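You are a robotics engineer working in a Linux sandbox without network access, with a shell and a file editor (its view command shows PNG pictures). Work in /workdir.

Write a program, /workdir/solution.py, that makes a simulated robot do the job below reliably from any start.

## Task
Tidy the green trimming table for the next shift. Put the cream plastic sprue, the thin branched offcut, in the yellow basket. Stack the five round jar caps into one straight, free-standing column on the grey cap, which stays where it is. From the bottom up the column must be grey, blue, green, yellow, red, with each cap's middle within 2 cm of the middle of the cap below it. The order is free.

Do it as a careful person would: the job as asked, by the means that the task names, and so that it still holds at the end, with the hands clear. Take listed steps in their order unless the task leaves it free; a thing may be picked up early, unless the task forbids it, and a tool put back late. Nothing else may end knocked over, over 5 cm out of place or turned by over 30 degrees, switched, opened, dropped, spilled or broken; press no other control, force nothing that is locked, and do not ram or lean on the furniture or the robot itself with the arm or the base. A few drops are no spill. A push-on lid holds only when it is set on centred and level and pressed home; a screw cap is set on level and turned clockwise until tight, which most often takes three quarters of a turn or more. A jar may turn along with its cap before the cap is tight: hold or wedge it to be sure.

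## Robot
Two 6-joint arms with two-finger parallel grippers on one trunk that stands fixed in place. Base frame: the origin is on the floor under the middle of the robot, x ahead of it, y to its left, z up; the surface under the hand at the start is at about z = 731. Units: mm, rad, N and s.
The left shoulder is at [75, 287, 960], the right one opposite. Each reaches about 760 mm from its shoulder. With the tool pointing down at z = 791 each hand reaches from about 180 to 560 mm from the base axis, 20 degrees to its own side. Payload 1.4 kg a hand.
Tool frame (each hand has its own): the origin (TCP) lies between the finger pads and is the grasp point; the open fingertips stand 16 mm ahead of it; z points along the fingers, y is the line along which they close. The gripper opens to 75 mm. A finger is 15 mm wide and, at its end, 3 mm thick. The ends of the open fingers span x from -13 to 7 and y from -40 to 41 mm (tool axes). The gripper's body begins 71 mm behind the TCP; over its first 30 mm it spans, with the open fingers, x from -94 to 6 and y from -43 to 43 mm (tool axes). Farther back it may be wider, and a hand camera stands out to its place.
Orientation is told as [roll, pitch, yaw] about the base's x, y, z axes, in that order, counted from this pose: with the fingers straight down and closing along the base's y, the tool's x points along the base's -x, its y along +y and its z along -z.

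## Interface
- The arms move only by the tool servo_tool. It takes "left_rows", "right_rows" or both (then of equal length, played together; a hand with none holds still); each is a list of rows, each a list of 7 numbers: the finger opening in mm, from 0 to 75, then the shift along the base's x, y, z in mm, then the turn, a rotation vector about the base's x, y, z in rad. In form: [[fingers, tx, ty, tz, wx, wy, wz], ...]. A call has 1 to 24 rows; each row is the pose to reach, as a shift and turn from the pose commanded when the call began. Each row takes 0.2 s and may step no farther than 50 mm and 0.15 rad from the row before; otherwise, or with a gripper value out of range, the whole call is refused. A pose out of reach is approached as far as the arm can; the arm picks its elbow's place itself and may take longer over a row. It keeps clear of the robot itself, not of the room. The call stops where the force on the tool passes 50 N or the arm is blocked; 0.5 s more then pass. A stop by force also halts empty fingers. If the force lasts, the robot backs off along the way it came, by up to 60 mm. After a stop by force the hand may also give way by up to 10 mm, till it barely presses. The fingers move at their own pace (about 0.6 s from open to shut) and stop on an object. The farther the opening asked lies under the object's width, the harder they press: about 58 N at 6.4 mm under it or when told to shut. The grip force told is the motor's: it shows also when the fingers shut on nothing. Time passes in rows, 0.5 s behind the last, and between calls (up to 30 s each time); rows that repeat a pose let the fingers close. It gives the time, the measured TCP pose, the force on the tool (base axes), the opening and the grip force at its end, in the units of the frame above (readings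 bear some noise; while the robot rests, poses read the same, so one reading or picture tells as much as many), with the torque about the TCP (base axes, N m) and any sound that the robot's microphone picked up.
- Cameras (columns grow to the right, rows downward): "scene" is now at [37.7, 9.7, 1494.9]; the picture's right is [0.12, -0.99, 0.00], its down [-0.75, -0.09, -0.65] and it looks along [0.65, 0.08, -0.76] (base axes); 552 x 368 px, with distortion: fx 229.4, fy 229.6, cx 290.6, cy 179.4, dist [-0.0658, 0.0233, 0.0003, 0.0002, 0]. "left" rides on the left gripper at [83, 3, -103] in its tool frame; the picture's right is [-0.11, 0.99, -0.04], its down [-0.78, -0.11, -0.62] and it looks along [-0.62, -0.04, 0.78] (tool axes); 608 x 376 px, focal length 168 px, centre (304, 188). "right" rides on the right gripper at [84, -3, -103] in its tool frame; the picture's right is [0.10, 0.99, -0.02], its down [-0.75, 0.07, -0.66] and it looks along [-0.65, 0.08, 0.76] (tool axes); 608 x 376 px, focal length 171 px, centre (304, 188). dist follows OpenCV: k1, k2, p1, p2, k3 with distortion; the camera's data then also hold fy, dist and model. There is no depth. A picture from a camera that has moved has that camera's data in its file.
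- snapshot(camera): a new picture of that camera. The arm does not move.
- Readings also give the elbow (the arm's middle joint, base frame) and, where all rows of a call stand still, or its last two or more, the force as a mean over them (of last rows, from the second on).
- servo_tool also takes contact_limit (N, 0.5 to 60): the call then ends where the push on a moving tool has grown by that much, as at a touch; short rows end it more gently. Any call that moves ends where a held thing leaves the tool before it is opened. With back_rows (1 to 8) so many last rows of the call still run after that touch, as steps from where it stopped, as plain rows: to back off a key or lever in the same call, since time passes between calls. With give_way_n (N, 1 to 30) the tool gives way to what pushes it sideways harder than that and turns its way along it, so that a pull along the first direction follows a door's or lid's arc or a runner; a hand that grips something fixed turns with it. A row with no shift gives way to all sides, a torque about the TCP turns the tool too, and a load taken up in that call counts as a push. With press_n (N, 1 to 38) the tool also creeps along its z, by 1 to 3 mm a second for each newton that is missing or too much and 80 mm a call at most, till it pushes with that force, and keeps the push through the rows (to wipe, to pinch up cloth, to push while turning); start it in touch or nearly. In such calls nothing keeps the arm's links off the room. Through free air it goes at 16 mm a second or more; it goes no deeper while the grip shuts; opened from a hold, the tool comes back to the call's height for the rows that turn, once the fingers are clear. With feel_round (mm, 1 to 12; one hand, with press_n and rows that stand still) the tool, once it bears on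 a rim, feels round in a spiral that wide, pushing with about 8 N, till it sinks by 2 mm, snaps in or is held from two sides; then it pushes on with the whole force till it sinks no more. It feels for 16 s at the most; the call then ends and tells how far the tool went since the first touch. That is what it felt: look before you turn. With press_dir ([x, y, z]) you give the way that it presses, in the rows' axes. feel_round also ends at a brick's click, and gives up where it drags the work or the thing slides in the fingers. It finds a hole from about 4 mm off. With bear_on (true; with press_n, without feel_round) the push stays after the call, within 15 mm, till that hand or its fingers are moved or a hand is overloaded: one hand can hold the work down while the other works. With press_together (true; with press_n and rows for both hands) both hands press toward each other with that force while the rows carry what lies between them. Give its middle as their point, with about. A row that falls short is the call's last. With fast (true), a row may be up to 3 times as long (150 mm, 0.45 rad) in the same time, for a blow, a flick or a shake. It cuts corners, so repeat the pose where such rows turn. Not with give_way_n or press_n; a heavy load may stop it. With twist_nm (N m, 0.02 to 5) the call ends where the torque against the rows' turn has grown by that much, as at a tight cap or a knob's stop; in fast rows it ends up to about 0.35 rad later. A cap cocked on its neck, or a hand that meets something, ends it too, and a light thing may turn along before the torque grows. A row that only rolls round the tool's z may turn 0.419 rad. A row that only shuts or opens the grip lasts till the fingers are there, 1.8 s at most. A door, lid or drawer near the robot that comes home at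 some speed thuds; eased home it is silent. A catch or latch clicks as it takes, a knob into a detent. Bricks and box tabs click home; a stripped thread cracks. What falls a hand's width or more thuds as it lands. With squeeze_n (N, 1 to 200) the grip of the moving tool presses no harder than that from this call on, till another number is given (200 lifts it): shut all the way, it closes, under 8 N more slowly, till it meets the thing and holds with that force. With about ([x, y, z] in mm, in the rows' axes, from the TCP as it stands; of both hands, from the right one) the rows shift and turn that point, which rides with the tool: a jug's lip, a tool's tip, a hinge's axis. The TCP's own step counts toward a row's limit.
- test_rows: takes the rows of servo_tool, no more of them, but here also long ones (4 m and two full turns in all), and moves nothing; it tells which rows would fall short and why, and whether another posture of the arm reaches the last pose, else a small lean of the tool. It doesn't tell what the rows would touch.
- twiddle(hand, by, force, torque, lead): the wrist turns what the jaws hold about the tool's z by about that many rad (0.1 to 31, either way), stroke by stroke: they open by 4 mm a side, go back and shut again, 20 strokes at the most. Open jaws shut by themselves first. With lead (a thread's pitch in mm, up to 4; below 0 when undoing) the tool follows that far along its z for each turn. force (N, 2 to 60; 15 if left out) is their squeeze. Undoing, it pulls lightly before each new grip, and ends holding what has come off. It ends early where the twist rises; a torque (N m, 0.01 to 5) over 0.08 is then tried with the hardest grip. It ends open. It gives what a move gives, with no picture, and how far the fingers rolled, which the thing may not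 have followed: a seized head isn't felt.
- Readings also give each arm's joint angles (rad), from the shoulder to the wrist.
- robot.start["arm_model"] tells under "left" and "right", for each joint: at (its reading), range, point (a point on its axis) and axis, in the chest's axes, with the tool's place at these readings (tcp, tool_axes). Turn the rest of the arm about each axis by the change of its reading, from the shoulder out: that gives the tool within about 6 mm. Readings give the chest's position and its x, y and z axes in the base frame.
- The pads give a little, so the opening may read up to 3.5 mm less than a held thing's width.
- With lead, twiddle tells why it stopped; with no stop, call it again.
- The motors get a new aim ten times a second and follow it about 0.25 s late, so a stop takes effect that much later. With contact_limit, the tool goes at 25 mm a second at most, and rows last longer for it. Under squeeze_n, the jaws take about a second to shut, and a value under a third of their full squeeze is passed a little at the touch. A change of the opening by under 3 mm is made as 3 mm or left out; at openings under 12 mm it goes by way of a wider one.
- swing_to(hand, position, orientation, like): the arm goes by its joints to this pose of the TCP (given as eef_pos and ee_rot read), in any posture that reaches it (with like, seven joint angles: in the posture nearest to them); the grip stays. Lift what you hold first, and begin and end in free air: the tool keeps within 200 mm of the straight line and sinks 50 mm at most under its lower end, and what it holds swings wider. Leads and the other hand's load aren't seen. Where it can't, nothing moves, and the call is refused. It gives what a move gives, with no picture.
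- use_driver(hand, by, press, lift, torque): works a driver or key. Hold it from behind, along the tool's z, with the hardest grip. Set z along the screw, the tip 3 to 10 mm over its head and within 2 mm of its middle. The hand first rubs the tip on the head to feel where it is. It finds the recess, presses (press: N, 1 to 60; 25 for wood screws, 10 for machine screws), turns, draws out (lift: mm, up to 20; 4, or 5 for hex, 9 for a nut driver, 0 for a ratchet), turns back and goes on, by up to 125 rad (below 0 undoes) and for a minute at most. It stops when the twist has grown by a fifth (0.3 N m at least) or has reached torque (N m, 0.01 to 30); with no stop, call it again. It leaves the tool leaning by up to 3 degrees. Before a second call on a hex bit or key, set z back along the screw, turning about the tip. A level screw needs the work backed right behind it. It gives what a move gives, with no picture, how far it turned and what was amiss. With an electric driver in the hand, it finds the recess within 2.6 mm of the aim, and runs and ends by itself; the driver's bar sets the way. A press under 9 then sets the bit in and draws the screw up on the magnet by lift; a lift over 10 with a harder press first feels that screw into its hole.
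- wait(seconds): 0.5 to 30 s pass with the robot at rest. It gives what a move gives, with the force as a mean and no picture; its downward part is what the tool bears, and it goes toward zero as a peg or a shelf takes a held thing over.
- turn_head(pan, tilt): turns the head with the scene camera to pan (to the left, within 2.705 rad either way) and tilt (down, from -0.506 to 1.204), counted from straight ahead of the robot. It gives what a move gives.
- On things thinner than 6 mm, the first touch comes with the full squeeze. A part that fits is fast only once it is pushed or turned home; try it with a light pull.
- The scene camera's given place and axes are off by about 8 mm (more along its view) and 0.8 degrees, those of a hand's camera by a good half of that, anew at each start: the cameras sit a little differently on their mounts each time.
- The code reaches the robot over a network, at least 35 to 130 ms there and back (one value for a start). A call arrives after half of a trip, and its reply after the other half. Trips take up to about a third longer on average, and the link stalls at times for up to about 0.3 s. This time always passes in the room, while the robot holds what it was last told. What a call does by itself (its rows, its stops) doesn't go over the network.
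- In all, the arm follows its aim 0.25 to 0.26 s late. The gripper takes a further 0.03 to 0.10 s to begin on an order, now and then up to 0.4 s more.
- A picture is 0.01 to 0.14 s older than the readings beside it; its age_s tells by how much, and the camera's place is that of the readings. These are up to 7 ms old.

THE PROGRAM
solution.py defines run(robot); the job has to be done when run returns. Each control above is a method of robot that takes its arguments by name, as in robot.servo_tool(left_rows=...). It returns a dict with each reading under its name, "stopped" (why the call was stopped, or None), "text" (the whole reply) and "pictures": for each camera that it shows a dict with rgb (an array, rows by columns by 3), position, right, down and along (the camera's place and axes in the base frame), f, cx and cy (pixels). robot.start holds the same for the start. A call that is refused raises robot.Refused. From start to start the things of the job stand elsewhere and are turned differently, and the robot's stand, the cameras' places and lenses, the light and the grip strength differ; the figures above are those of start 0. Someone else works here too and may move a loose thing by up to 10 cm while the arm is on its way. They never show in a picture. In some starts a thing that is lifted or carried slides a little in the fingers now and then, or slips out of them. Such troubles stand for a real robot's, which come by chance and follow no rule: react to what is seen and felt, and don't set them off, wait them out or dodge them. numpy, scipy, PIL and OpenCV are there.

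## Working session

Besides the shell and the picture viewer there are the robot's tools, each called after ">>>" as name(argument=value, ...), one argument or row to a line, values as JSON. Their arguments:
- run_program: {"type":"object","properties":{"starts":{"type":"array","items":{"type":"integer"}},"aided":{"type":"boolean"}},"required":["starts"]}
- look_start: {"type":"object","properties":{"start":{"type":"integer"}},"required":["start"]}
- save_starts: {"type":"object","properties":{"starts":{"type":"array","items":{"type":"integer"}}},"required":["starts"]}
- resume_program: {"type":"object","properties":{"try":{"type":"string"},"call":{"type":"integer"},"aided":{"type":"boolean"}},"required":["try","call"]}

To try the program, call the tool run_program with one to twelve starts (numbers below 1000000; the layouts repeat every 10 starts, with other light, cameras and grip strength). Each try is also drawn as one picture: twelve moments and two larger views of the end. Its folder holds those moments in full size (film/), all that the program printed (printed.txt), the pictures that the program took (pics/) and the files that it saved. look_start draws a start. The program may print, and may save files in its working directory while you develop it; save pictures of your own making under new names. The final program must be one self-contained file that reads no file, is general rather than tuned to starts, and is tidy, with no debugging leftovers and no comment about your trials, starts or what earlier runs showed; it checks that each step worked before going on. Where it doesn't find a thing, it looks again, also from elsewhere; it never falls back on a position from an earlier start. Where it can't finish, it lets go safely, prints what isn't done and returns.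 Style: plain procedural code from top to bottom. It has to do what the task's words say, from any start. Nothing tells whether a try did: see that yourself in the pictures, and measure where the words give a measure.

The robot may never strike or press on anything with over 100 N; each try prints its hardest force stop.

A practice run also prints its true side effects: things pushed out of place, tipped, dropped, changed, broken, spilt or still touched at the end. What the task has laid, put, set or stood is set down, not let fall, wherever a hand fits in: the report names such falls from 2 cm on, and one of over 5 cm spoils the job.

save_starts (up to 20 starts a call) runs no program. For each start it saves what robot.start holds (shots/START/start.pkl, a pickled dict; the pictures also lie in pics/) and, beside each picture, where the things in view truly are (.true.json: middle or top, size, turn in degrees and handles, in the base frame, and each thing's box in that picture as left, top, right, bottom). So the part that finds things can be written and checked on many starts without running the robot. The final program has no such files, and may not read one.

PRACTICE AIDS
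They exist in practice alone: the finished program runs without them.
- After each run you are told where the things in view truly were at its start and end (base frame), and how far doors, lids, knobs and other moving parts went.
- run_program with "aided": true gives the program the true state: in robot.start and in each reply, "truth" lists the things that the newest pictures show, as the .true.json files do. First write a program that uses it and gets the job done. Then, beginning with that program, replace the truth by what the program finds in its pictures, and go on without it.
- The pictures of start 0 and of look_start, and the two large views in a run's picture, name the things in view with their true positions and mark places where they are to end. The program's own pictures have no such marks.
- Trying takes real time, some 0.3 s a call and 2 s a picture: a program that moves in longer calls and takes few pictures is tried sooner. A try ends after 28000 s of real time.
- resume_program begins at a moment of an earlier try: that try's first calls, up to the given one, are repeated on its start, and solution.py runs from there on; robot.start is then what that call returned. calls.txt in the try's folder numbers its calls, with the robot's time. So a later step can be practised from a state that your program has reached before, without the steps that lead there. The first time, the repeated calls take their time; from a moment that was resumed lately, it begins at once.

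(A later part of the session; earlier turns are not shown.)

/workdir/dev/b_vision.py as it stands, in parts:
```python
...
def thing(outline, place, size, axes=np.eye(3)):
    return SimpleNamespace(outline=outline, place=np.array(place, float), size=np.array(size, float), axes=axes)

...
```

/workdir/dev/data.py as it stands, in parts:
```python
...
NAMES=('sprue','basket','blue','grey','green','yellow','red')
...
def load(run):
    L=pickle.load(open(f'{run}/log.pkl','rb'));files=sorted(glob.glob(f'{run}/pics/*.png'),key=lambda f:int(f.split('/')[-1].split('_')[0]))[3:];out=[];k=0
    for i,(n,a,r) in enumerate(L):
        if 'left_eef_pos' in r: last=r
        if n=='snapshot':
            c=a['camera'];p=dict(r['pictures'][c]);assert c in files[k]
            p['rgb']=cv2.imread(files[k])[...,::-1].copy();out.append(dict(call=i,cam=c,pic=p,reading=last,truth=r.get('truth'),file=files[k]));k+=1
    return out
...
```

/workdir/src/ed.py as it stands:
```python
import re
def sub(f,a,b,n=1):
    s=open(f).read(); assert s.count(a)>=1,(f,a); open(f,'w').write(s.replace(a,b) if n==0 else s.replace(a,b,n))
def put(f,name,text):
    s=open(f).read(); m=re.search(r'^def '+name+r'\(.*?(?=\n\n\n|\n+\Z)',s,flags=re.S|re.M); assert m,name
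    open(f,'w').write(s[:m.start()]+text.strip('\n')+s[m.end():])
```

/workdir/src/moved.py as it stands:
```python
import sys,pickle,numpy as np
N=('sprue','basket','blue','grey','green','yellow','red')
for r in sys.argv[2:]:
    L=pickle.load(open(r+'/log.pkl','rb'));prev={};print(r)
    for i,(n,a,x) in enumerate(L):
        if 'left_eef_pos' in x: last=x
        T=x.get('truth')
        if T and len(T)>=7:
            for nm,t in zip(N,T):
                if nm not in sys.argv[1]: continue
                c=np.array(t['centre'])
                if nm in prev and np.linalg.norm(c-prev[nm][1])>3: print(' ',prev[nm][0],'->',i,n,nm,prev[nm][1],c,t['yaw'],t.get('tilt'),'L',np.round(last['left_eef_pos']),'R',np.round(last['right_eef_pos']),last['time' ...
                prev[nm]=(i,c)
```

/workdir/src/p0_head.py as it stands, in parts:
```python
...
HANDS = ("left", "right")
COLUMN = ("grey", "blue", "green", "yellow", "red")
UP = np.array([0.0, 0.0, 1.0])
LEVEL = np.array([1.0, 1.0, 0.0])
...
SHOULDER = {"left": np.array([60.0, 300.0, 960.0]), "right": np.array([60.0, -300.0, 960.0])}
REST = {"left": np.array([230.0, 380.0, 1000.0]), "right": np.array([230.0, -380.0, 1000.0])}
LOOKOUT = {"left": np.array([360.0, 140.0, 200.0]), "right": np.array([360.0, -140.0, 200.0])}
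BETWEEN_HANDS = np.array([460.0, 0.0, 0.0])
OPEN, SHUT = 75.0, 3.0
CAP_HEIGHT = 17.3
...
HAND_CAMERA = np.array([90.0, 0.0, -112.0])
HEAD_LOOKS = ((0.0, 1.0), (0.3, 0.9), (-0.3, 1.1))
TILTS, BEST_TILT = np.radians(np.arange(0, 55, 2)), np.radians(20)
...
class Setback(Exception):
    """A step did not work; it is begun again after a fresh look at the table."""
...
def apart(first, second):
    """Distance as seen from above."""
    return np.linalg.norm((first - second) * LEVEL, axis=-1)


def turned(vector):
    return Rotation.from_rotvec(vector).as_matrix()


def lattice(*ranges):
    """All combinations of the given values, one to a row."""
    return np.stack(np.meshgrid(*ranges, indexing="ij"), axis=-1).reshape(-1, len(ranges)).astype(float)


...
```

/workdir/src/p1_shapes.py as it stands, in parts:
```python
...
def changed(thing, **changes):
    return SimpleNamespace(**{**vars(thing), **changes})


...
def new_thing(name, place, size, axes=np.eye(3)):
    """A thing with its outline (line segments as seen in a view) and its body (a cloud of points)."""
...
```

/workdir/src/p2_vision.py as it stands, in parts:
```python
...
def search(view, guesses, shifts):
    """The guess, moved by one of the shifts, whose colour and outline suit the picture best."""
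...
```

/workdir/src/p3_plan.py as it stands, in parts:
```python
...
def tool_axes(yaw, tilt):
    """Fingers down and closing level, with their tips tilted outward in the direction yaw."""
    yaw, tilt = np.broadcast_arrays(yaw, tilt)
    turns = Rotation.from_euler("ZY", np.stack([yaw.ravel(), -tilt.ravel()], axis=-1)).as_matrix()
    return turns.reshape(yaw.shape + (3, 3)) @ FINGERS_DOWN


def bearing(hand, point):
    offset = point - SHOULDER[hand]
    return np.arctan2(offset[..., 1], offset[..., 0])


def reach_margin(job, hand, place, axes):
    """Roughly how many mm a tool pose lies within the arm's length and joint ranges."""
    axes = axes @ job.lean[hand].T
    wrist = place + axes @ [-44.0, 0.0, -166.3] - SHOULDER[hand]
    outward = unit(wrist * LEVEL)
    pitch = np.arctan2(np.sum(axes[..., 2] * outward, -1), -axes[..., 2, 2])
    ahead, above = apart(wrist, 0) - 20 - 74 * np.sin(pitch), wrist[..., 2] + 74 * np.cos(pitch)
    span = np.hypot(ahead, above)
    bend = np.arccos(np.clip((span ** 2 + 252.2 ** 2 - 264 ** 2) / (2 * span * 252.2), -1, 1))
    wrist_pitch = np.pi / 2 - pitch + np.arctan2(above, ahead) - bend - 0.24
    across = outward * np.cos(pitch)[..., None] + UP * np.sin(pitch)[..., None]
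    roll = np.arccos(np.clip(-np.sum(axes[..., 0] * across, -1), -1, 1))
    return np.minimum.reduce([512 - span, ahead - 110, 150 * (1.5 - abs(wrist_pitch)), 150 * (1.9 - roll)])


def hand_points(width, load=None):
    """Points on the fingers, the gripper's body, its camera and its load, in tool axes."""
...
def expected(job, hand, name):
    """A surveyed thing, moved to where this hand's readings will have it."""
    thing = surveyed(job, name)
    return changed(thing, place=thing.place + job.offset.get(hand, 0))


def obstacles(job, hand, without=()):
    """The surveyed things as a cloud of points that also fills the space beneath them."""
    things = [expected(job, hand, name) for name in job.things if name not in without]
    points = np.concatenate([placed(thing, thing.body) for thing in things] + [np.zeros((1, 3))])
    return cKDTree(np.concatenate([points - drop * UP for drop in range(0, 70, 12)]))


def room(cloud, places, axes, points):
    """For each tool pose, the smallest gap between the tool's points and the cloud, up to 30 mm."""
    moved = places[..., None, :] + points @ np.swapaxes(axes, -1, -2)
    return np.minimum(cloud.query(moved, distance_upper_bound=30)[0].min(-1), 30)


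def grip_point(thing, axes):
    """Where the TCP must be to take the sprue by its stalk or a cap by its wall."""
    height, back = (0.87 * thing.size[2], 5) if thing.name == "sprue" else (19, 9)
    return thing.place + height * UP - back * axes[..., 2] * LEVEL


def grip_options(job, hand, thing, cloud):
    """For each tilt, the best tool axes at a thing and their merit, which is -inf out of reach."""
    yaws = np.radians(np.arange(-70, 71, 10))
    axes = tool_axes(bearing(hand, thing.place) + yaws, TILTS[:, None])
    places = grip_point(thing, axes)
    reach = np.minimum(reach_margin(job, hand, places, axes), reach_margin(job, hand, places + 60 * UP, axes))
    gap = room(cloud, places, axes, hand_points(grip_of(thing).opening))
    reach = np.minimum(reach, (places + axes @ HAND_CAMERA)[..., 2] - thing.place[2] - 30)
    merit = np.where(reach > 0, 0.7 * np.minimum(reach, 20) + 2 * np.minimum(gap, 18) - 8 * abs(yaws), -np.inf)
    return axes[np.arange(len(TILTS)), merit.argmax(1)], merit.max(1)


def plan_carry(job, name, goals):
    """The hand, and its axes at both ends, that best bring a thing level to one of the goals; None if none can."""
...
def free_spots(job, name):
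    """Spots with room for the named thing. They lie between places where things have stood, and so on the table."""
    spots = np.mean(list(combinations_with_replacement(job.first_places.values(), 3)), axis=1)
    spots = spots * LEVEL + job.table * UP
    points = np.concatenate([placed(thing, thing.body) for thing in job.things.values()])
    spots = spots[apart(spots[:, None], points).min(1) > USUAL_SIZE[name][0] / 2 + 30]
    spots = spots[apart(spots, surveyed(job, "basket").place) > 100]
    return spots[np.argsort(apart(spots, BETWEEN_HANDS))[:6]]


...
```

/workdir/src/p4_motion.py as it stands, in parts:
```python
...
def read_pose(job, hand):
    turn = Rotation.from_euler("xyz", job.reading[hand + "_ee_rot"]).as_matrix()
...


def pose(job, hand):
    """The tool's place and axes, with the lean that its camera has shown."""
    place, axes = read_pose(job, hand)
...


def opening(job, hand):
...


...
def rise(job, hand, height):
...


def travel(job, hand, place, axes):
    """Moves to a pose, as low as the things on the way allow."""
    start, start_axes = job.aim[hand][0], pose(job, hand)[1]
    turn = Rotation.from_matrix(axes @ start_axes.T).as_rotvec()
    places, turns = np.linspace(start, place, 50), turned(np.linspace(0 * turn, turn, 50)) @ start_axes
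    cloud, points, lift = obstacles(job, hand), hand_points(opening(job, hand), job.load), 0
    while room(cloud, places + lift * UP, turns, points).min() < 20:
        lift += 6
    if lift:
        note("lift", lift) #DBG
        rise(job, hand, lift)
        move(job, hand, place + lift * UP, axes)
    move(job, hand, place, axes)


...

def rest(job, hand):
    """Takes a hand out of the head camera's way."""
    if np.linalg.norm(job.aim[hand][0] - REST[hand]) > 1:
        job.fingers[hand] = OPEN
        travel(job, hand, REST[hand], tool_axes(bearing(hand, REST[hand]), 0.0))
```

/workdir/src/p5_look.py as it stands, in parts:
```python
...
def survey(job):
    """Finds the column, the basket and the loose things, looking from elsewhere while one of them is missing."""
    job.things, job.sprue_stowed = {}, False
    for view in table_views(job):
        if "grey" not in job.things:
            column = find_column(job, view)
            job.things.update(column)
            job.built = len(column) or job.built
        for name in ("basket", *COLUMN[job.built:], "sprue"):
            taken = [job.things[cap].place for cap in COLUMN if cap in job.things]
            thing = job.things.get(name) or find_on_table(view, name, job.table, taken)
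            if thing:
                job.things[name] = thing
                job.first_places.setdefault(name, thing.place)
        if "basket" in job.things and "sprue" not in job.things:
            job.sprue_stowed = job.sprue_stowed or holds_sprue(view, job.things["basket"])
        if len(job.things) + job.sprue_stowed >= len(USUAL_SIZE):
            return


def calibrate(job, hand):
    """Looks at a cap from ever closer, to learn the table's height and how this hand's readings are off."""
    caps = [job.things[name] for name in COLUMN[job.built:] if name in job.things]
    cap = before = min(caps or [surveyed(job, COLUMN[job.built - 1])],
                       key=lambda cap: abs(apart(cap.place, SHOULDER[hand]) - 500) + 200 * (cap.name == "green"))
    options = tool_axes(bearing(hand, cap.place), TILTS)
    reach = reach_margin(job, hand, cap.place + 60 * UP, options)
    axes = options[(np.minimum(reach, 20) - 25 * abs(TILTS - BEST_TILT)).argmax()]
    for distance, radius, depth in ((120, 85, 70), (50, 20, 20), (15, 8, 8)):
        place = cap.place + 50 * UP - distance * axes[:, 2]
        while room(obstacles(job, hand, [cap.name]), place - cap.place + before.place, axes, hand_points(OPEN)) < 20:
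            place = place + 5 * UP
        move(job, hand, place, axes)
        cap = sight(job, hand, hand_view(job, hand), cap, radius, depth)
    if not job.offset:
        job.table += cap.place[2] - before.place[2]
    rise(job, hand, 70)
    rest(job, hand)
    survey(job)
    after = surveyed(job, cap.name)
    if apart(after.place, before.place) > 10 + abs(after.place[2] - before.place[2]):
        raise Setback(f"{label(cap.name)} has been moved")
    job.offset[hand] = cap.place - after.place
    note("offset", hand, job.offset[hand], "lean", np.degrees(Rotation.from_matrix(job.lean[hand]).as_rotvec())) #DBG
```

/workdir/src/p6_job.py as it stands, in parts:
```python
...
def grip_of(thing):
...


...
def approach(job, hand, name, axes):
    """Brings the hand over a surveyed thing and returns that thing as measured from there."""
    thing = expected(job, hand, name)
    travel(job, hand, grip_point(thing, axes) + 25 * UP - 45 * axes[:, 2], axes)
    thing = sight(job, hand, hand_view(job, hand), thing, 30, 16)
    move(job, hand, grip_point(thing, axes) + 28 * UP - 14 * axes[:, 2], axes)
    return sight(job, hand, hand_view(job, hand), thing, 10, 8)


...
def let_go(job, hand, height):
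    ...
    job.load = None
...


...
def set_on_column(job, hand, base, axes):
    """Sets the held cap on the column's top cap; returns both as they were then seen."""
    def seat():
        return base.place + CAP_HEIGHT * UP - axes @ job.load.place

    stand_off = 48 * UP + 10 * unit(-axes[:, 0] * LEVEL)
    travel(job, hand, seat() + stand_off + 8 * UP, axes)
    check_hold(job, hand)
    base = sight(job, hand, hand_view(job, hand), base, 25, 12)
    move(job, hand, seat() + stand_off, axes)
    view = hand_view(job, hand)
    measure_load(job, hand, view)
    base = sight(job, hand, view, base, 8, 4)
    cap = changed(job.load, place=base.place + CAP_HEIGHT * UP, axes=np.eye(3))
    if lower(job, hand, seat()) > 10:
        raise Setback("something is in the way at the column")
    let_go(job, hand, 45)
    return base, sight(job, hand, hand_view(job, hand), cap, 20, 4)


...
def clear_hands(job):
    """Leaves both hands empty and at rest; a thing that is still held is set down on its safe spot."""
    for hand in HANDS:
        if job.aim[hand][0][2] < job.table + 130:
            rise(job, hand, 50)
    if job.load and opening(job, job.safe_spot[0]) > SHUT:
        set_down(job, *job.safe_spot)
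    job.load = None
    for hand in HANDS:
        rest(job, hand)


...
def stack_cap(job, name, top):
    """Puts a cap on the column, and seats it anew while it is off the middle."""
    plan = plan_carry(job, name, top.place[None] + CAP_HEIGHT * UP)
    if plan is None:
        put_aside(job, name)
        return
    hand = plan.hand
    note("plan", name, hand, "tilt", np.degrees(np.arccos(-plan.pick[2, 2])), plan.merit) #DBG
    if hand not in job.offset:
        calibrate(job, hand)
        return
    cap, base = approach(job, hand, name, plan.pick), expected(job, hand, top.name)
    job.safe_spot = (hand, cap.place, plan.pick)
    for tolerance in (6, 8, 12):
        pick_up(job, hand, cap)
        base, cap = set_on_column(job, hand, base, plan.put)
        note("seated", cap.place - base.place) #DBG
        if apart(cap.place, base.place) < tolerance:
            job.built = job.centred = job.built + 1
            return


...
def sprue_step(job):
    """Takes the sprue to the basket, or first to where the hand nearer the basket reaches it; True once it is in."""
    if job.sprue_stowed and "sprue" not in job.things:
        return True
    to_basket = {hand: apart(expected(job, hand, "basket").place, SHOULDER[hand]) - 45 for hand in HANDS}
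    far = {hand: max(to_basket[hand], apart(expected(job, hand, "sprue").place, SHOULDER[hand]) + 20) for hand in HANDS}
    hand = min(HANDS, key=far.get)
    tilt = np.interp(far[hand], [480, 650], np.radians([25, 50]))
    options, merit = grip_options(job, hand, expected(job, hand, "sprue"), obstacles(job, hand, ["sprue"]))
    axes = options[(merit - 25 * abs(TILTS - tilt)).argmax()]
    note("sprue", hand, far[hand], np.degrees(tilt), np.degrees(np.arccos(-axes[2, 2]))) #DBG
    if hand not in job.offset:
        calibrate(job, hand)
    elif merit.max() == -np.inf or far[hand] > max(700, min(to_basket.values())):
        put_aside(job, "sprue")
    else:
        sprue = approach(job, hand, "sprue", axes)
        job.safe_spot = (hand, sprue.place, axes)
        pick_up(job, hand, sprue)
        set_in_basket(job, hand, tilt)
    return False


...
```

```bash
cd /workdir/src && cat > t_self.py <<'E'
import pickle,re,numpy as np
O=pickle.load(open('/workdir/runs/011_start18/self.pkl','rb'));last=None;D=[]
for b,z,t,y,rs,P,R,x in O:
    m=re.search(r'short: row ([\d, ]+) \(row \d+: ([^;]*); short by ([\d.]+)',x)
    if (b,z)!=last: print();print(int(b),int(z),end=': ');last=(b,z)
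    if not m: print('--',end=' | ');continue
    k=int(m[1].split(',')[0])-1;p=P[k]+(P[0]-P[1])/(rs[0]-rs[1])*min(float(m[3]),rs[0]-rs[1]);c=p+R@[90,0,-112]
    print(f"t{t:.0f}{'' if y==0 else '%+d'%y} r{np.hypot(p[0]-60,p[1]+300):.0f} c{c[0]:.0f},{c[1]:.0f},{c[2]:.0f}{'' if 'body' in m[2] else ' '+m[2][:7]}",end=' | ')
E
python t_self.py
```

```text
-30 700: t0 r231 c182,-370,812 | t10 r251 c184,-372,795 | t20 r259 c178,-368,774 | t32 r216 c130,-340,747 | t46 r281 c179,-369,713 | 
-30 750: t0 r217 c170,-363,862 | t10 r251 c184,-372,845 | t20 r268 c185,-372,824 | t32 r282 c187,-373,797 | t46 r259 c160,-358,763 | 
-30 800: t0 r161 c122,-336,912 | t10 r168 c112,-330,895 | t20 r193 c121,-335,874 | t32 r282 c187,-373,847 | t46 r291 c188,-374,813 | 
-30 850: t0 r167 c127,-339,962 | t10 r190 c131,-341,945 | t20 r199 c126,-338,924 | t32 r199 c115,-332,897 | t46 r220 c127,-339,863 | 
-30 900: t0 r152 c113,-331,1012 | t10 r174 c117,-333,995 | t20 r198 c125,-338,974 | t32 r221 c134,-343,947 | t46 r223 c130,-340,913 | 
-30 950: -- | -- | t20 r162 c94,-320,1024 | t32 r194 c111,-329,997 | t46 r230 c135,-343,963 | 
0 700: t0 r206 c176,-300,812 | t10 r226 c178,-300,795 | t20 r235 c172,-300,774 | t32 r198 c123,-300,747 | t46 r265 c182,-300,713 | 
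0 750: t0 r193 c163,-300,862 | t10 r226 c178,-300,845 | t20 r243 c180,-300,824 | t32 r257 c181,-300,797 | t46 r243 c160,-300,763 joint 3 | 
0 800: t0 r158 c128,-300,912 | t10 r161 c113,-300,895 | t20 r182 c119,-300,874 | t32 r257 c181,-300,847 | t46 r264 c181,-300,813 | 
0 850: t0 r167 c137,-300,962 | t10 r189 c141,-300,945 | t20 r200 c137,-300,924 | t32 r199 c124,-300,897 | t46 r202 c119,-300,863 | 
0 900: t0 r153 c123,-300,1012 | t10 r176 c128,-300,995 | t20 r199 c136,-300,974 | t32 r221 c146,-300,947 | t46 r221 c138,-300,913 | 
0 950: -- | -- | t20 r161 c98,-300,1024 | t32 r194 c119,-300,997 | t46 r230 c146,-300,963 | 
20 700: t0 r214 c176,-258,812 | t10 r231 c175,-258,795 | t20 r243 c172,-259,774 | t32 r200 c121,-278,747 | t46 r275 c184,-255,713 | 
20 750: t0 r201 c164,-262,862 | t10 r231 c175,-258,845 | t20 r250 c179,-257,824 | t32 r263 c179,-257,797 | t46 r243 c154,-266,763 joint 3 | 
20 800: t0 r155 c121,-278,912 | t10 r159 c108,-283,895 | t20 r182 c116,-280,874 | t32 r259 c176,-258,847 | t46 r271 c180,-256,813 | 
20 850: t0 r168 c133,-273,962 | t10 r190 c137,-272,945 | t20 r201 c134,-273,924 | t32 r199 c120,-278,897 | t46 r204 c118,-279,863 | 
20 900: t0 r152 c118,-279,1012 | t10 r176 c124,-277,995 | t20 r199 c132,-274,974 | t32 r221 c141,-271,947 | t46 r221 c134,-273,913 | 
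20 950: -- | -- | t20 r161 c96,-287,1024 | t32 r198 c119,-279,997 | t46 r230 c141,-270,963 | 
40 700: t0 r238 c173,-205,812 | t10 r256 c173,-205,795 | t20 r268 c171,-207,774 | t32 r225 c129,-242,747 | t46 r304 c183,-197,713 | 
40 750: t0 r226 c164,-212,862 | t10 r255 c173,-205,845 | t20 r274 c176,-203,824 | t32 r288 c177,-202,797 | t46 r268 c155,-220,763 | 
40 800: t0 r193 c139,-234,912 | t10 r205 c134,-238,895 | t20 r215 c131,-241,874 | t32 r286 c175,-204,847 | t46 r295 c176,-202,813 | 
40 850: t0 r178 c127,-244,962 | t10 r190 c123,-247,945 | t20 r199 c119,-251,924 | t32 r199 c109,-259,897 | t46 r215 c115,-253,863 | 
40 900: t0 r152 c107,-260,1012 | t10 r175 c111,-257,995 | t20 r199 c119,-251,974 | t32 r222 c126,-244,947 | t46 r221 c120,-250,913 | 
40 950: -- | -- | t20 r160 c89,-276,1024 | t32 r194 c105,-262,997 | t46 r231 c127,-244,963 | 
60 700: t0 r307 c168,-112,812 | t10 r330 c171,-108,795 | t20 r339 c168,-113,774 | t32 r312 c148,-147,747 | t46 r393 c185,-83,713 | 
60 750: t0 r325 c178,-96,862 | t10 r335 c173,-104,845 | t20 r344 c171,-108,824 | t32 r359 c172,-106,797 | t46 r363 c170,-109,763 | 
60 800: t0 r325 c178,-96,912 | t10 r332 c172,-106,895 | t20 r339 c168,-113,874 | t32 r359 c172,-106,847 | t46 r371 c174,-102,813 | 
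60 850: t0 r289 c160,-127,962 | t10 r291 c152,-141,945 | t20 r294 c145,-152,924 | t32 r297 c141,-160,897 | t46 r306 c141,-159,863 | 
60 900: t0 r152 c91,-247,1012 | t10 r175 c93,-242,995 | t20 r198 c98,-235,974 | t32 r221 c103,-226,947 | t46 r222 c100,-231,913 | 
60 950: -- | -- | t20 r162 c80,-266,1024 | t32 r194 c89,-249,997 | t46 r230 c103,-225,963 | 
0 720: t6-50 r190 c185,-222,822 | t6+50 r177 c172,-378,822 | t24-50 r209 c187,-202,786 | t24+50 r194 c172,-398,786 | 
0 780: t6-50 r158 c153,-222,882 | t6+50 r160 c155,-378,882 | t24-50 r209 c187,-202,846 | t24+50 r194 c172,-398,846 | 
0 860: t6-50 r140 c135,-222,962 | t6+50 r139 c134,-378,962 | t24-50 r139 c117,-202,926 | t24+50 r139 c117,-398,926 | 
30 720: t6-50 r247 c179,-142,822 | t6+50 r180 c199,-309,822 | t24-50 r281 c183,-116,786 | t24+50 r190 c203,-331,786 | 
30 780: t6-50 r158 c102,-186,882 | t6+50 r193 c210,-303,882 | t24-50 r281 c183,-116,846 | t24+50 r194 c206,-329,846 | 
30 860: t6-50 r143 c88,-194,962 | t6+50 r168 c188,-316,962 | t24-50 r142 c63,-185,926 | t24+50 r168 c183,-342,926 | 
60 720: t6-50 r433 c177,57,822 | t6+50 r382 c286,-64,822 | t24-50 r487 c178,99,786 | t24+50 r368 c288,-101,786 | 
60 780: t6-50 r255 c88,-96,882 | t6+50 r385 c287,-62,882 | t24-50 r492 c180,104,846 | t24+50 r355 c281,-112,846 | 
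60 860: t6-50 r236 c78,-113,962 | t6+50 r297 c243,-138,962 | t24-50 r231 c49,-123,926 | t24+50 r294 c251,-166,926 | 
```

View /workdir/runs/011_start18/pics/005_scene.png

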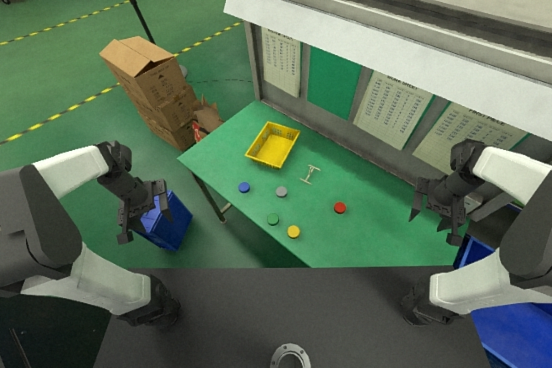

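```bash
cd /workdir/src && grep -v -E 'survey|hold|mount|basket' ../runs/010_start19/notes.txt | awk '/plan green/{f=1} f&&/picked/{g=1} g{print} /seated/&&g{exit}'; python moved.py blue,green ../runs/010_start19 | tail -22 | head -12 | cut -c1-90
```

```text
[123] picked [2.6 0.5 19.7]
[126] sight blue [414.4 48.8 755.2] off [-0.8 -2.0 2.8] lean [0.5 0.2 -0.2] q 70.7
[128] load [2.7 0.5 21.4] off [0.0 0.8 -1.6] up [0.5 0.2] q 45.6
[128] sight blue [415.4 47.9 754.9] off [1.0 -0.9 -0.3] lean [0.3 0.2 -0.1] q 71.1
[128]    lower [-8.7 -9.1 -50.1] lag 3.4 pushed 0.0
[129]    lower [0.1 -0.8 -25.9] lag -5.8 pushed 0.0
[130]    lower [-0.6 -0.6 -21.7] lag -2.0 pushed 0.0
[131]    lower [-0.6 -1.1 -18.5] lag 1.1 pushed 0.0
[132]    lower [-0.5 -0.5 -15.1] lag 2.7 pushed 0.0
[133]    lower [-0.6 -0.6 -13.0] lag 4.2 pushed 0.0
[134]    lower [0.0 -0.4 -11.3] lag 5.3 pushed 0.0
[135]    lower [-1.1 -0.9 -11.3] lag 7.4 pushed 2.1
[136]    lower [-0.1 -0.1 -8.7] lag 6.9 pushed 0.0
[137]    lower [-0.6 -0.7 -7.7] lag 7.9 pushed 2.0
[138]    lower [0.5 0.0 -4.9] lag 7.1 pushed 0.0
[139]    lower [0.6 0.7 -1.3] lag 5.5 pushed 0.0
[142] sight green [409.5 43.0 773.0] off [-5.9 -4.9 0.9] lean [-0.1 -0.2 0.0] q 63.2
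[142] seated [-5.9 -4.9 18.2]
  96 -> 97 servo_tool blue [421.  43. 771.] [420.  44. 767.] 96.0 0 L [420.  41. 778.] R [
  98 -> 99 servo_tool blue [421.  44. 766.] [421.  43. 763.] 96.0 0 L [421.  41. 773.] R [
  100 -> 101 servo_tool blue [421.  44. 761.] [422.  42. 757.] 97.0 0 L [422.  41. 771.] R
  123 -> 124 servo_tool green [ 421. -151.  740.] [ 414. -154.  760.] 124.0 1 L [230. 378.
  124 -> 125 servo_tool green [ 414. -154.  760.] [432.  51. 831.] 144.0 0 L [230. 378. 99
  126 -> 127 servo_tool green [432.  51. 831.] [430.  51. 826.] 145.0 0 L [230. 378. 999.]
  128 -> 129 servo_tool green [430.  51. 826.] [421.  42. 802.] 145.0 1 L [230. 378. 999.]
  129 -> 130 servo_tool green [421.  42. 802.] [421.  43. 798.] 145.0 1 L [230. 378. 999.]
  130 -> 131 servo_tool green [421.  43. 798.] [422.  43. 795.] 145.0 1 L [230. 378. 999.]
  131 -> 132 servo_tool green [422.  43. 795.] [421.  43. 791.] 145.0 0 L [230. 378. 999.]
  137 -> 138 servo_tool green [422.  43. 785.] [421.  42. 782.] 145.0 0 L [230. 378. 999.]
  138 -> 139 servo_tool green [421.  42. 782.] [420.  42. 778.] 145.0 0 L [230. 378. 999.]
```

```bash
cd /workdir/src && cat > rel.py <<'E'
import sys,glob,pickle,re,numpy as np
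N=('sprue','basket','blue','grey','green','yellow','red');C=('grey','blue','green','yellow','red')
rows=[]
for r in sorted(sum([glob.glob(f'/workdir/runs/{a}_start*') for a in sys.argv[1:]],[])):
    L=pickle.load(open(r+'/log.pkl','rb'));notes=open(r+'/notes.txt').read()
    for k,name in re.findall(r'\[(\d+)\] sight (\w+) .*\n.*seated',notes):
        k=int(k);base=C[C.index(name)-1];c=lambda i,n:np.array(L[i][2]['truth'][N.index(n)]['centre'])
        h='left' if 'left_rows' in L[k-1][1] else 'right'
        j=max(i for i in range(k) if L[i][0]=='servo_tool' and L[i][1].get(h+'_rows',[[9]])[0][0]==0)
        rows.append((r[-7:],name,h,c(j,name)-c(j,base),c(k,name)-c(j,name),c(k,base)-c(j,base),c(j,base)-c(j-4,base),np.round(np.subtract(L[k-2][2][h+'_eef_pos'],L[j][2][h+'_eef_pos']),1)))
for x in rows:
    if np.hypot(*x[4][:2])>2.5 or np.hypot(*x[5][:2])>2 or np.hypot(*x[6][:2])>2: print(*x)
print(len(rows),'drop',np.bincount([int(max(-x[4][2],0)) for x in rows]),'pre offset',np.bincount([round(np.hypot(*x[3][:2])) for x in rows]))
E
python rel.py 009 010; python - <<'E'
import pickle,numpy as np
L=pickle.load(open('/workdir/runs/010_start19/log.pkl','rb'))
for i in range(138,143): x=L[i][2];print(i,x.get('right_eef_pos'),x.get('right_opening'),[(x['truth'][k]['centre'],x['truth'][k]['tilt']) for k in (4,2,3)])
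E
```

```text
start19 green right [-2.  0. 21.] [-5. -3. -4.] [0. 0. 0.] [0. 0. 0.] [-0.4  0.3  0.1]
68 drop [20 12 16 15  4  1] pre offset [ 6 19 21 15  7]
138 [411.8, 44.1, 798.1] 45.0 [([421.0, 42.0, 782.0], 0), ([422.0, 42.0, 757.0], 0), ([422.0, 43.0, 740.0], 0)]
139 [411.7, 43.4, 794.5] 45.0 [([420.0, 42.0, 778.0], 0), ([422.0, 42.0, 757.0], 0), ([422.0, 43.0, 740.0], 0)]
140 [411.3, 43.7, 794.6] 75.0 [([415.0, 39.0, 774.0], 0), ([422.0, 42.0, 757.0], 0), ([421.0, 43.0, 740.0], 0)]
141 [408.2, 40.3, 824.4] 75.0 [([415.0, 39.0, 774.0], 0), ([422.0, 42.0, 757.0], 0), ([421.0, 43.0, 740.0], 0)]
142 None None [([415.0, 39.0, 774.0], 0), ([422.0, 42.0, 757.0], 0), ([421.0, 43.0, 740.0], 0)]
```

```bash
cd /workdir/src && python - <<'E'
from ed import *
sub('p0_head.py','''REST = {"left": np.array([230.0, 380.0, 1000.0]), "right": np.array([230.0, -380.0, 1000.0])}
LOOKOUT = {"left": np.array([360.0, 140.0, 200.0]), "right": np.array([360.0, -140.0, 200.0])}
''','''REST = {"left": np.array([290.0, 380.0, 150.0]), "right": np.array([290.0, -380.0, 150.0])}  # z above the table
LOOKOUT = {"left": np.array([360.0, 140.0, 180.0]), "right": np.array([360.0, -140.0, 180.0])}
''')
sub('p0_head.py','''HEAD_LOOKS =''','''HAND_CORNERS = np.array([[113, 22, -130], [113, -22, -130], [6, 75, -71], [6, -75, -71], [-94, 75, -71], [-94, -75, -71]])
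CHEST_FRONT = 156.0
HEAD_LOOKS =''')
sub('p3_plan.py','''lies within the arm's length and joint ranges."""''','''lies within the arm's length and joint ranges and clear of the chest."""''')
sub('p3_plan.py','''    return np.minimum.reduce([512 - span, ahead - 110,''','''    chest = place[..., 0] + (axes[..., 0, :] @ HAND_CORNERS.T).min(-1) - CHEST_FRONT
    return np.minimum.reduce([512 - span, ahead - 110, chest,''')
sub('p3_plan.py','(0.87 * thing.size[2], 5)','(0.84 * thing.size[2], 3)')
put('p3_plan.py','grip_options','''
def hover_point(thing, axes):
    return grip_point(thing, axes) + 25 * UP - 45 * axes[..., 2]


def grip_options(job, hand, thing, cloud):
    """For each tilt, the best tool axes at a thing and their merit, which is -inf out of reach."""
    yaws = np.radians(np.arange(-70, 71, 10))
    axes = tool_axes(bearing(hand, thing.place) + yaws, TILTS[:, None])
    places = grip_point(thing, axes)
    reach = reach_margin(job, hand, np.array([places, places + 60 * UP, hover_point(thing, axes)]), axes[None]).min(0)
    reach = np.minimum(reach, (places + axes @ HAND_CAMERA)[..., 2] - thing.place[2] - 30)
    gap = room(cloud, places, axes, hand_points(grip_of(thing).opening))
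    merit = np.where(reach > 0, 0.7 * np.minimum(reach, 20) + 2 * np.minimum(gap, 18) - 8 * abs(yaws), -np.inf)
    return axes[np.arange(len(TILTS)), merit.argmax(1)], merit.max(1)


def best_grip(job, hand, thing, tilt):
    """The best tool axes at a thing, with about the given tilt; None if it is out of reach."""
    options, merit = grip_options(job, hand, thing, obstacles(job, hand, [thing.name]))
    return options[(merit - 25 * abs(TILTS - tilt)).argmax()] if merit.max() > -np.inf else None
''')
sub('p3_plan.py','''    return np.minimum.reduce([512 - span, ahead - 110, chest, 150 * (1.5 - abs(wrist_pitch)), 150 * (1.9 - roll)])''','''    return np.minimum.reduce([512 - span, ahead - 110, 150 * (1.5 - abs(wrist_pitch)), 150 * (1.9 - roll), chest])''')
put('p4_motion.py','move','''
def path(hand, start, end, shares):
    """Places and axes between two poses, on a way that swings round the shoulder."""
    ends = np.array([start[0], end[0]])
    radius, angle, height = (np.interp(shares, [0, 1], values)
                             for values in (apart(ends, SHOULDER[hand]), bearing(hand, ends), ends[:, 2]))
    places = SHOULDER[hand] * LEVEL + np.stack([radius * np.cos(angle), radius * np.sin(angle), height], axis=-1)
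    return places, turned(np.outer(shares, turn_between(start[1], end[1]))) @ start[1]


def move(job, hand, place, axes=None, step=28.0):
    """Commands a move that begins and ends gently."""
    start = job.aim[hand]
    end = (place, start[1] if axes is None else axes @ job.lean[hand].T)
    length = 10 * np.linalg.norm(np.diff(path(hand, start, end, np.linspace(0, 1, 11))[0], axis=0), axis=-1).max()
    rows_needed = max(length / step, np.linalg.norm(turn_between(start[1], end[1])) / 0.09)
    calls = int(rows_needed / 23) + 1
    eased = np.r_[(1 - np.cos(np.linspace(0, np.pi, int(rows_needed / calls) + 2)[1:])) / 2, 1]
    for call in range(calls):
        places, turns = path(hand, start, end, (call + eased) / calls)
        rows = np.c_[np.full(len(eased), job.fingers[hand]), places - job.aim[hand][0], turn_between(job.aim[hand][1], turns)]
        job.reading = job.robot.servo_tool(**{hand + "_rows": rows.tolist()})
        cut_short = job.reading["stopped"] or "out of reach" in job.reading["text"]
        job.aim[hand] = read_pose(job, hand) if cut_short else (places[-1], turns[-1])
        if cut_short: note("SHORT", job.aim[hand][0] - places[-1]) #DBG
        if job.reading["stopped"]:
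            raise Setback(job.reading["stopped"])
        if np.linalg.norm(job.aim[hand][0] - places[-1]) > 30:
            raise Setback(f"the {hand} hand does not reach its aim")
''')
put('p4_motion.py','travel','''
def travel(job, hand, place, axes):
    """Moves to a pose, high enough over the things on the way to clear them though the arm sags."""
    places, turns = path(hand, (job.aim[hand][0], pose(job, hand)[1]), (place, axes), np.linspace(0, 1, 50))
    cloud, points, lift = obstacles(job, hand), hand_points(opening(job, hand), job.load), 0
    while room(cloud, places + (lift - SAG) * UP, turns, points).min() < 28:
        lift += 6
    if lift:
        note("lift", lift) #DBG
        rise(job, hand, lift)
        move(job, hand, place + lift * UP, axes)
    move(job, hand, place, axes)
''')
put('p4_motion.py','rest','''
def rest(job, hand):
    """Takes a hand out of the head camera's way, low enough to keep the arm under the table's lamp."""
    place = REST[hand] + job.table * UP
    if np.linalg.norm(job.aim[hand][0] - place) > 40:
        job.fingers[hand] = OPEN
        travel(job, hand, place, tool_axes(bearing(hand, place), 0.0))
''')
sub('p0_head.py','CHEST_FRONT = 156.0\n','CHEST_FRONT = 156.0\nSAG = 20.0\n')
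sub('p0_head.py','def lattice(','''def turn_between(first_axes, second_axes):
    return Rotation.from_matrix(second_axes @ first_axes.T).as_rotvec()


def lattice(''')
sub('p5_look.py','''    options = tool_axes(bearing(hand, cap.place), TILTS)
    reach = reach_margin(job, hand, cap.place + 60 * UP, options)
    axes = options[(np.minimum(reach, 20) - 25 * abs(TILTS - BEST_TILT)).argmax()]
    for distance, radius, depth in ((120, 85, 70), (50, 20, 20), (15, 8, 8)):
''','''    for distance, radius, depth in ((120, 85, 70), (50, 20, 20), (15, 8, 8)):
        axes = best_grip(job, hand, cap, BEST_TILT)
        if axes is None:
            break
''')
sub('p6_job.py','grip_point(thing, axes) + 25 * UP - 45 * axes[:, 2], axes)','hover_point(thing, axes), axes)')
sub('p6_job.py','''    options, merit = grip_options(job, hand, expected(job, hand, "sprue"), obstacles(job, hand, ["sprue"]))
    axes = options[(merit - 25 * abs(TILTS - tilt)).argmax()]
    note("sprue", hand, far[hand], np.degrees(tilt), np.degrees(np.arccos(-axes[2, 2]))) #DBG
''','''    axes = best_grip(job, hand, expected(job, hand, "sprue"), tilt)
    note("sprue", hand, far[hand], np.degrees(tilt), axes is not None and np.degrees(np.arccos(-axes[2, 2]))) #DBG
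''')
sub('p6_job.py','elif merit.max() == -np.inf or','elif axes is None or')
sub('p6_job.py','(6, 8, 12)','(8, 10, 12)')
sub('p6_job.py','job.table + 130:','job.table + 100:')
E
sh build.sh; cat > t_plan.py <<'E'
import sys,time,glob,json;sys.path.insert(0,'/workdir/dev')
for f in sorted(glob.glob('/workdir/src/p?_*.py')): exec(open(f).read())
from data import *
def note(*a): pass
def mkjob(s):
    f=[x for x in glob.glob(f'/workdir/shots/{s}/**/*.true.json',recursive=True) if 'scene' in x][0]
    T=dict(zip(NAMES,json.load(open(f))['things']))
    job=SimpleNamespace(lean=dict.fromkeys(HANDS,np.eye(3)),offset={},built=1,load=None)
    job.things={n:new_thing(n,np.r_[t['centre'][:2],t['foot_top_z'][0]],t['size'],turned(UP*np.radians(t['yaw']))) for n,t in T.items()}
    job.table=job.things['grey'].place[2];job.first_places={n:t.place for n,t in job.things.items() if n!='grey'}
    return job
if __name__=='__main__':
  for s in range(10):
    job=mkjob(s);print(s,len(free_spots(job,'sprue')),len(free_spots(job,'red')),end=' ');t0=time.time();p=plan_carry(job,'sprue',free_spots(job,'sprue'));print(p and (p.hand,p.goal.round(),round(p.merit)),round(time.time()-t0,1),end=' ');job.things.pop('sprue')
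    for k,n in enumerate(COLUMN[1:]):
        g=job.things[COLUMN[k]].place+CAP_HEIGHT*UP;p=plan_carry(job,n,g[None]);print(p and f'{p.hand[0]}{np.degrees(np.arccos(-p.pick[2,2])):.0f}/{p.merit:.0f}',end=' ');job.things[n].place=g
    print()
E
python t_plan.py
```

```text
981 ../solution.py
0 0 4 None 0.1 l30/96 l20/100 l20/100 r30/96 
1 0 6 None 0.1 l20/100 l20/100 l20/100 l28/97 
2 6 6 ('right', array([483.,  15., 770.]), 96) 0.4 l20/100 l20/100 l20/99 l20/100 
3 0 3 None 0.1 l20/100 l20/100 l20/100 r32/95 
4 4 6 ('right', array([483., -70., 733.]), 100) 0.3 l26/97 l26/97 l28/97 l28/97 
5 1 6 ('left', array([ 398., -123.,  712.]), 100) 0.1 r20/99 r20/100 r20/100 l20/99 
6 3 6 ('left', array([519.,  34., 742.]), 97) 0.5 l20/100 l20/100 l20/100 r34/94 
7 5 6 ('right', array([ 522., -112.,  731.]), 100) 0.3 l20/100 l20/100 l28/97 r20/100 
8 3 6 ('right', array([439., -67., 702.]), 100) 0.3 l20/100 l20/100 l20/100 r20/100 
9 6 6 ('right', array([504., -35., 731.]), 100) 0.4 l20/100 r20/100 r20/100 l20/100 
```

```bash
cd /workdir/src && python - <<'E'
from ed import *
sub('p3_plan.py','job.first_places.values(), 3)','job.first_places.values(), 4)')
sub('p3_plan.py','[0] / 2 + 30]','[0] / 2 + 27]')
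sub('p5_look.py','''                job.things[name] = thing
                job.first_places.setdefault(name, thing.place)
''','''                job.things[name] = thing
        job.first_places = {name: thing.place for name, thing in job.things.items()} | job.first_places
''')
sub('p6_job.py','''    let_go(job, hand, 45)
''','''    let_go(job, hand, 45)
    job.things[cap.name] = changed(cap, place=cap.place - job.offset[hand])
''')
sub('res.py',"re.findall(r'(\\[\\d+\\]) SETBACK (.*)',notes) or '')","' '.join(x[:60] for x in re.findall(r'\\[\\d+\\] (?:SETBACK|SHORT|aside).*',notes)[:5]),'LEANT' if any('leant' in x[2].get('text','') for x in L) else '')")
E
sh build.sh; python t_plan.py | cut -c1-8 | tr '\n' ';'
```

```text
982 ../solution.py
0 1 6 (';1 2 6 (';2 6 6 (';3 0 6 No;4 6 6 (';5 5 6 (';6 6 6 (';7 6 6 (';8 6 6 (';9 6 6 (';
```

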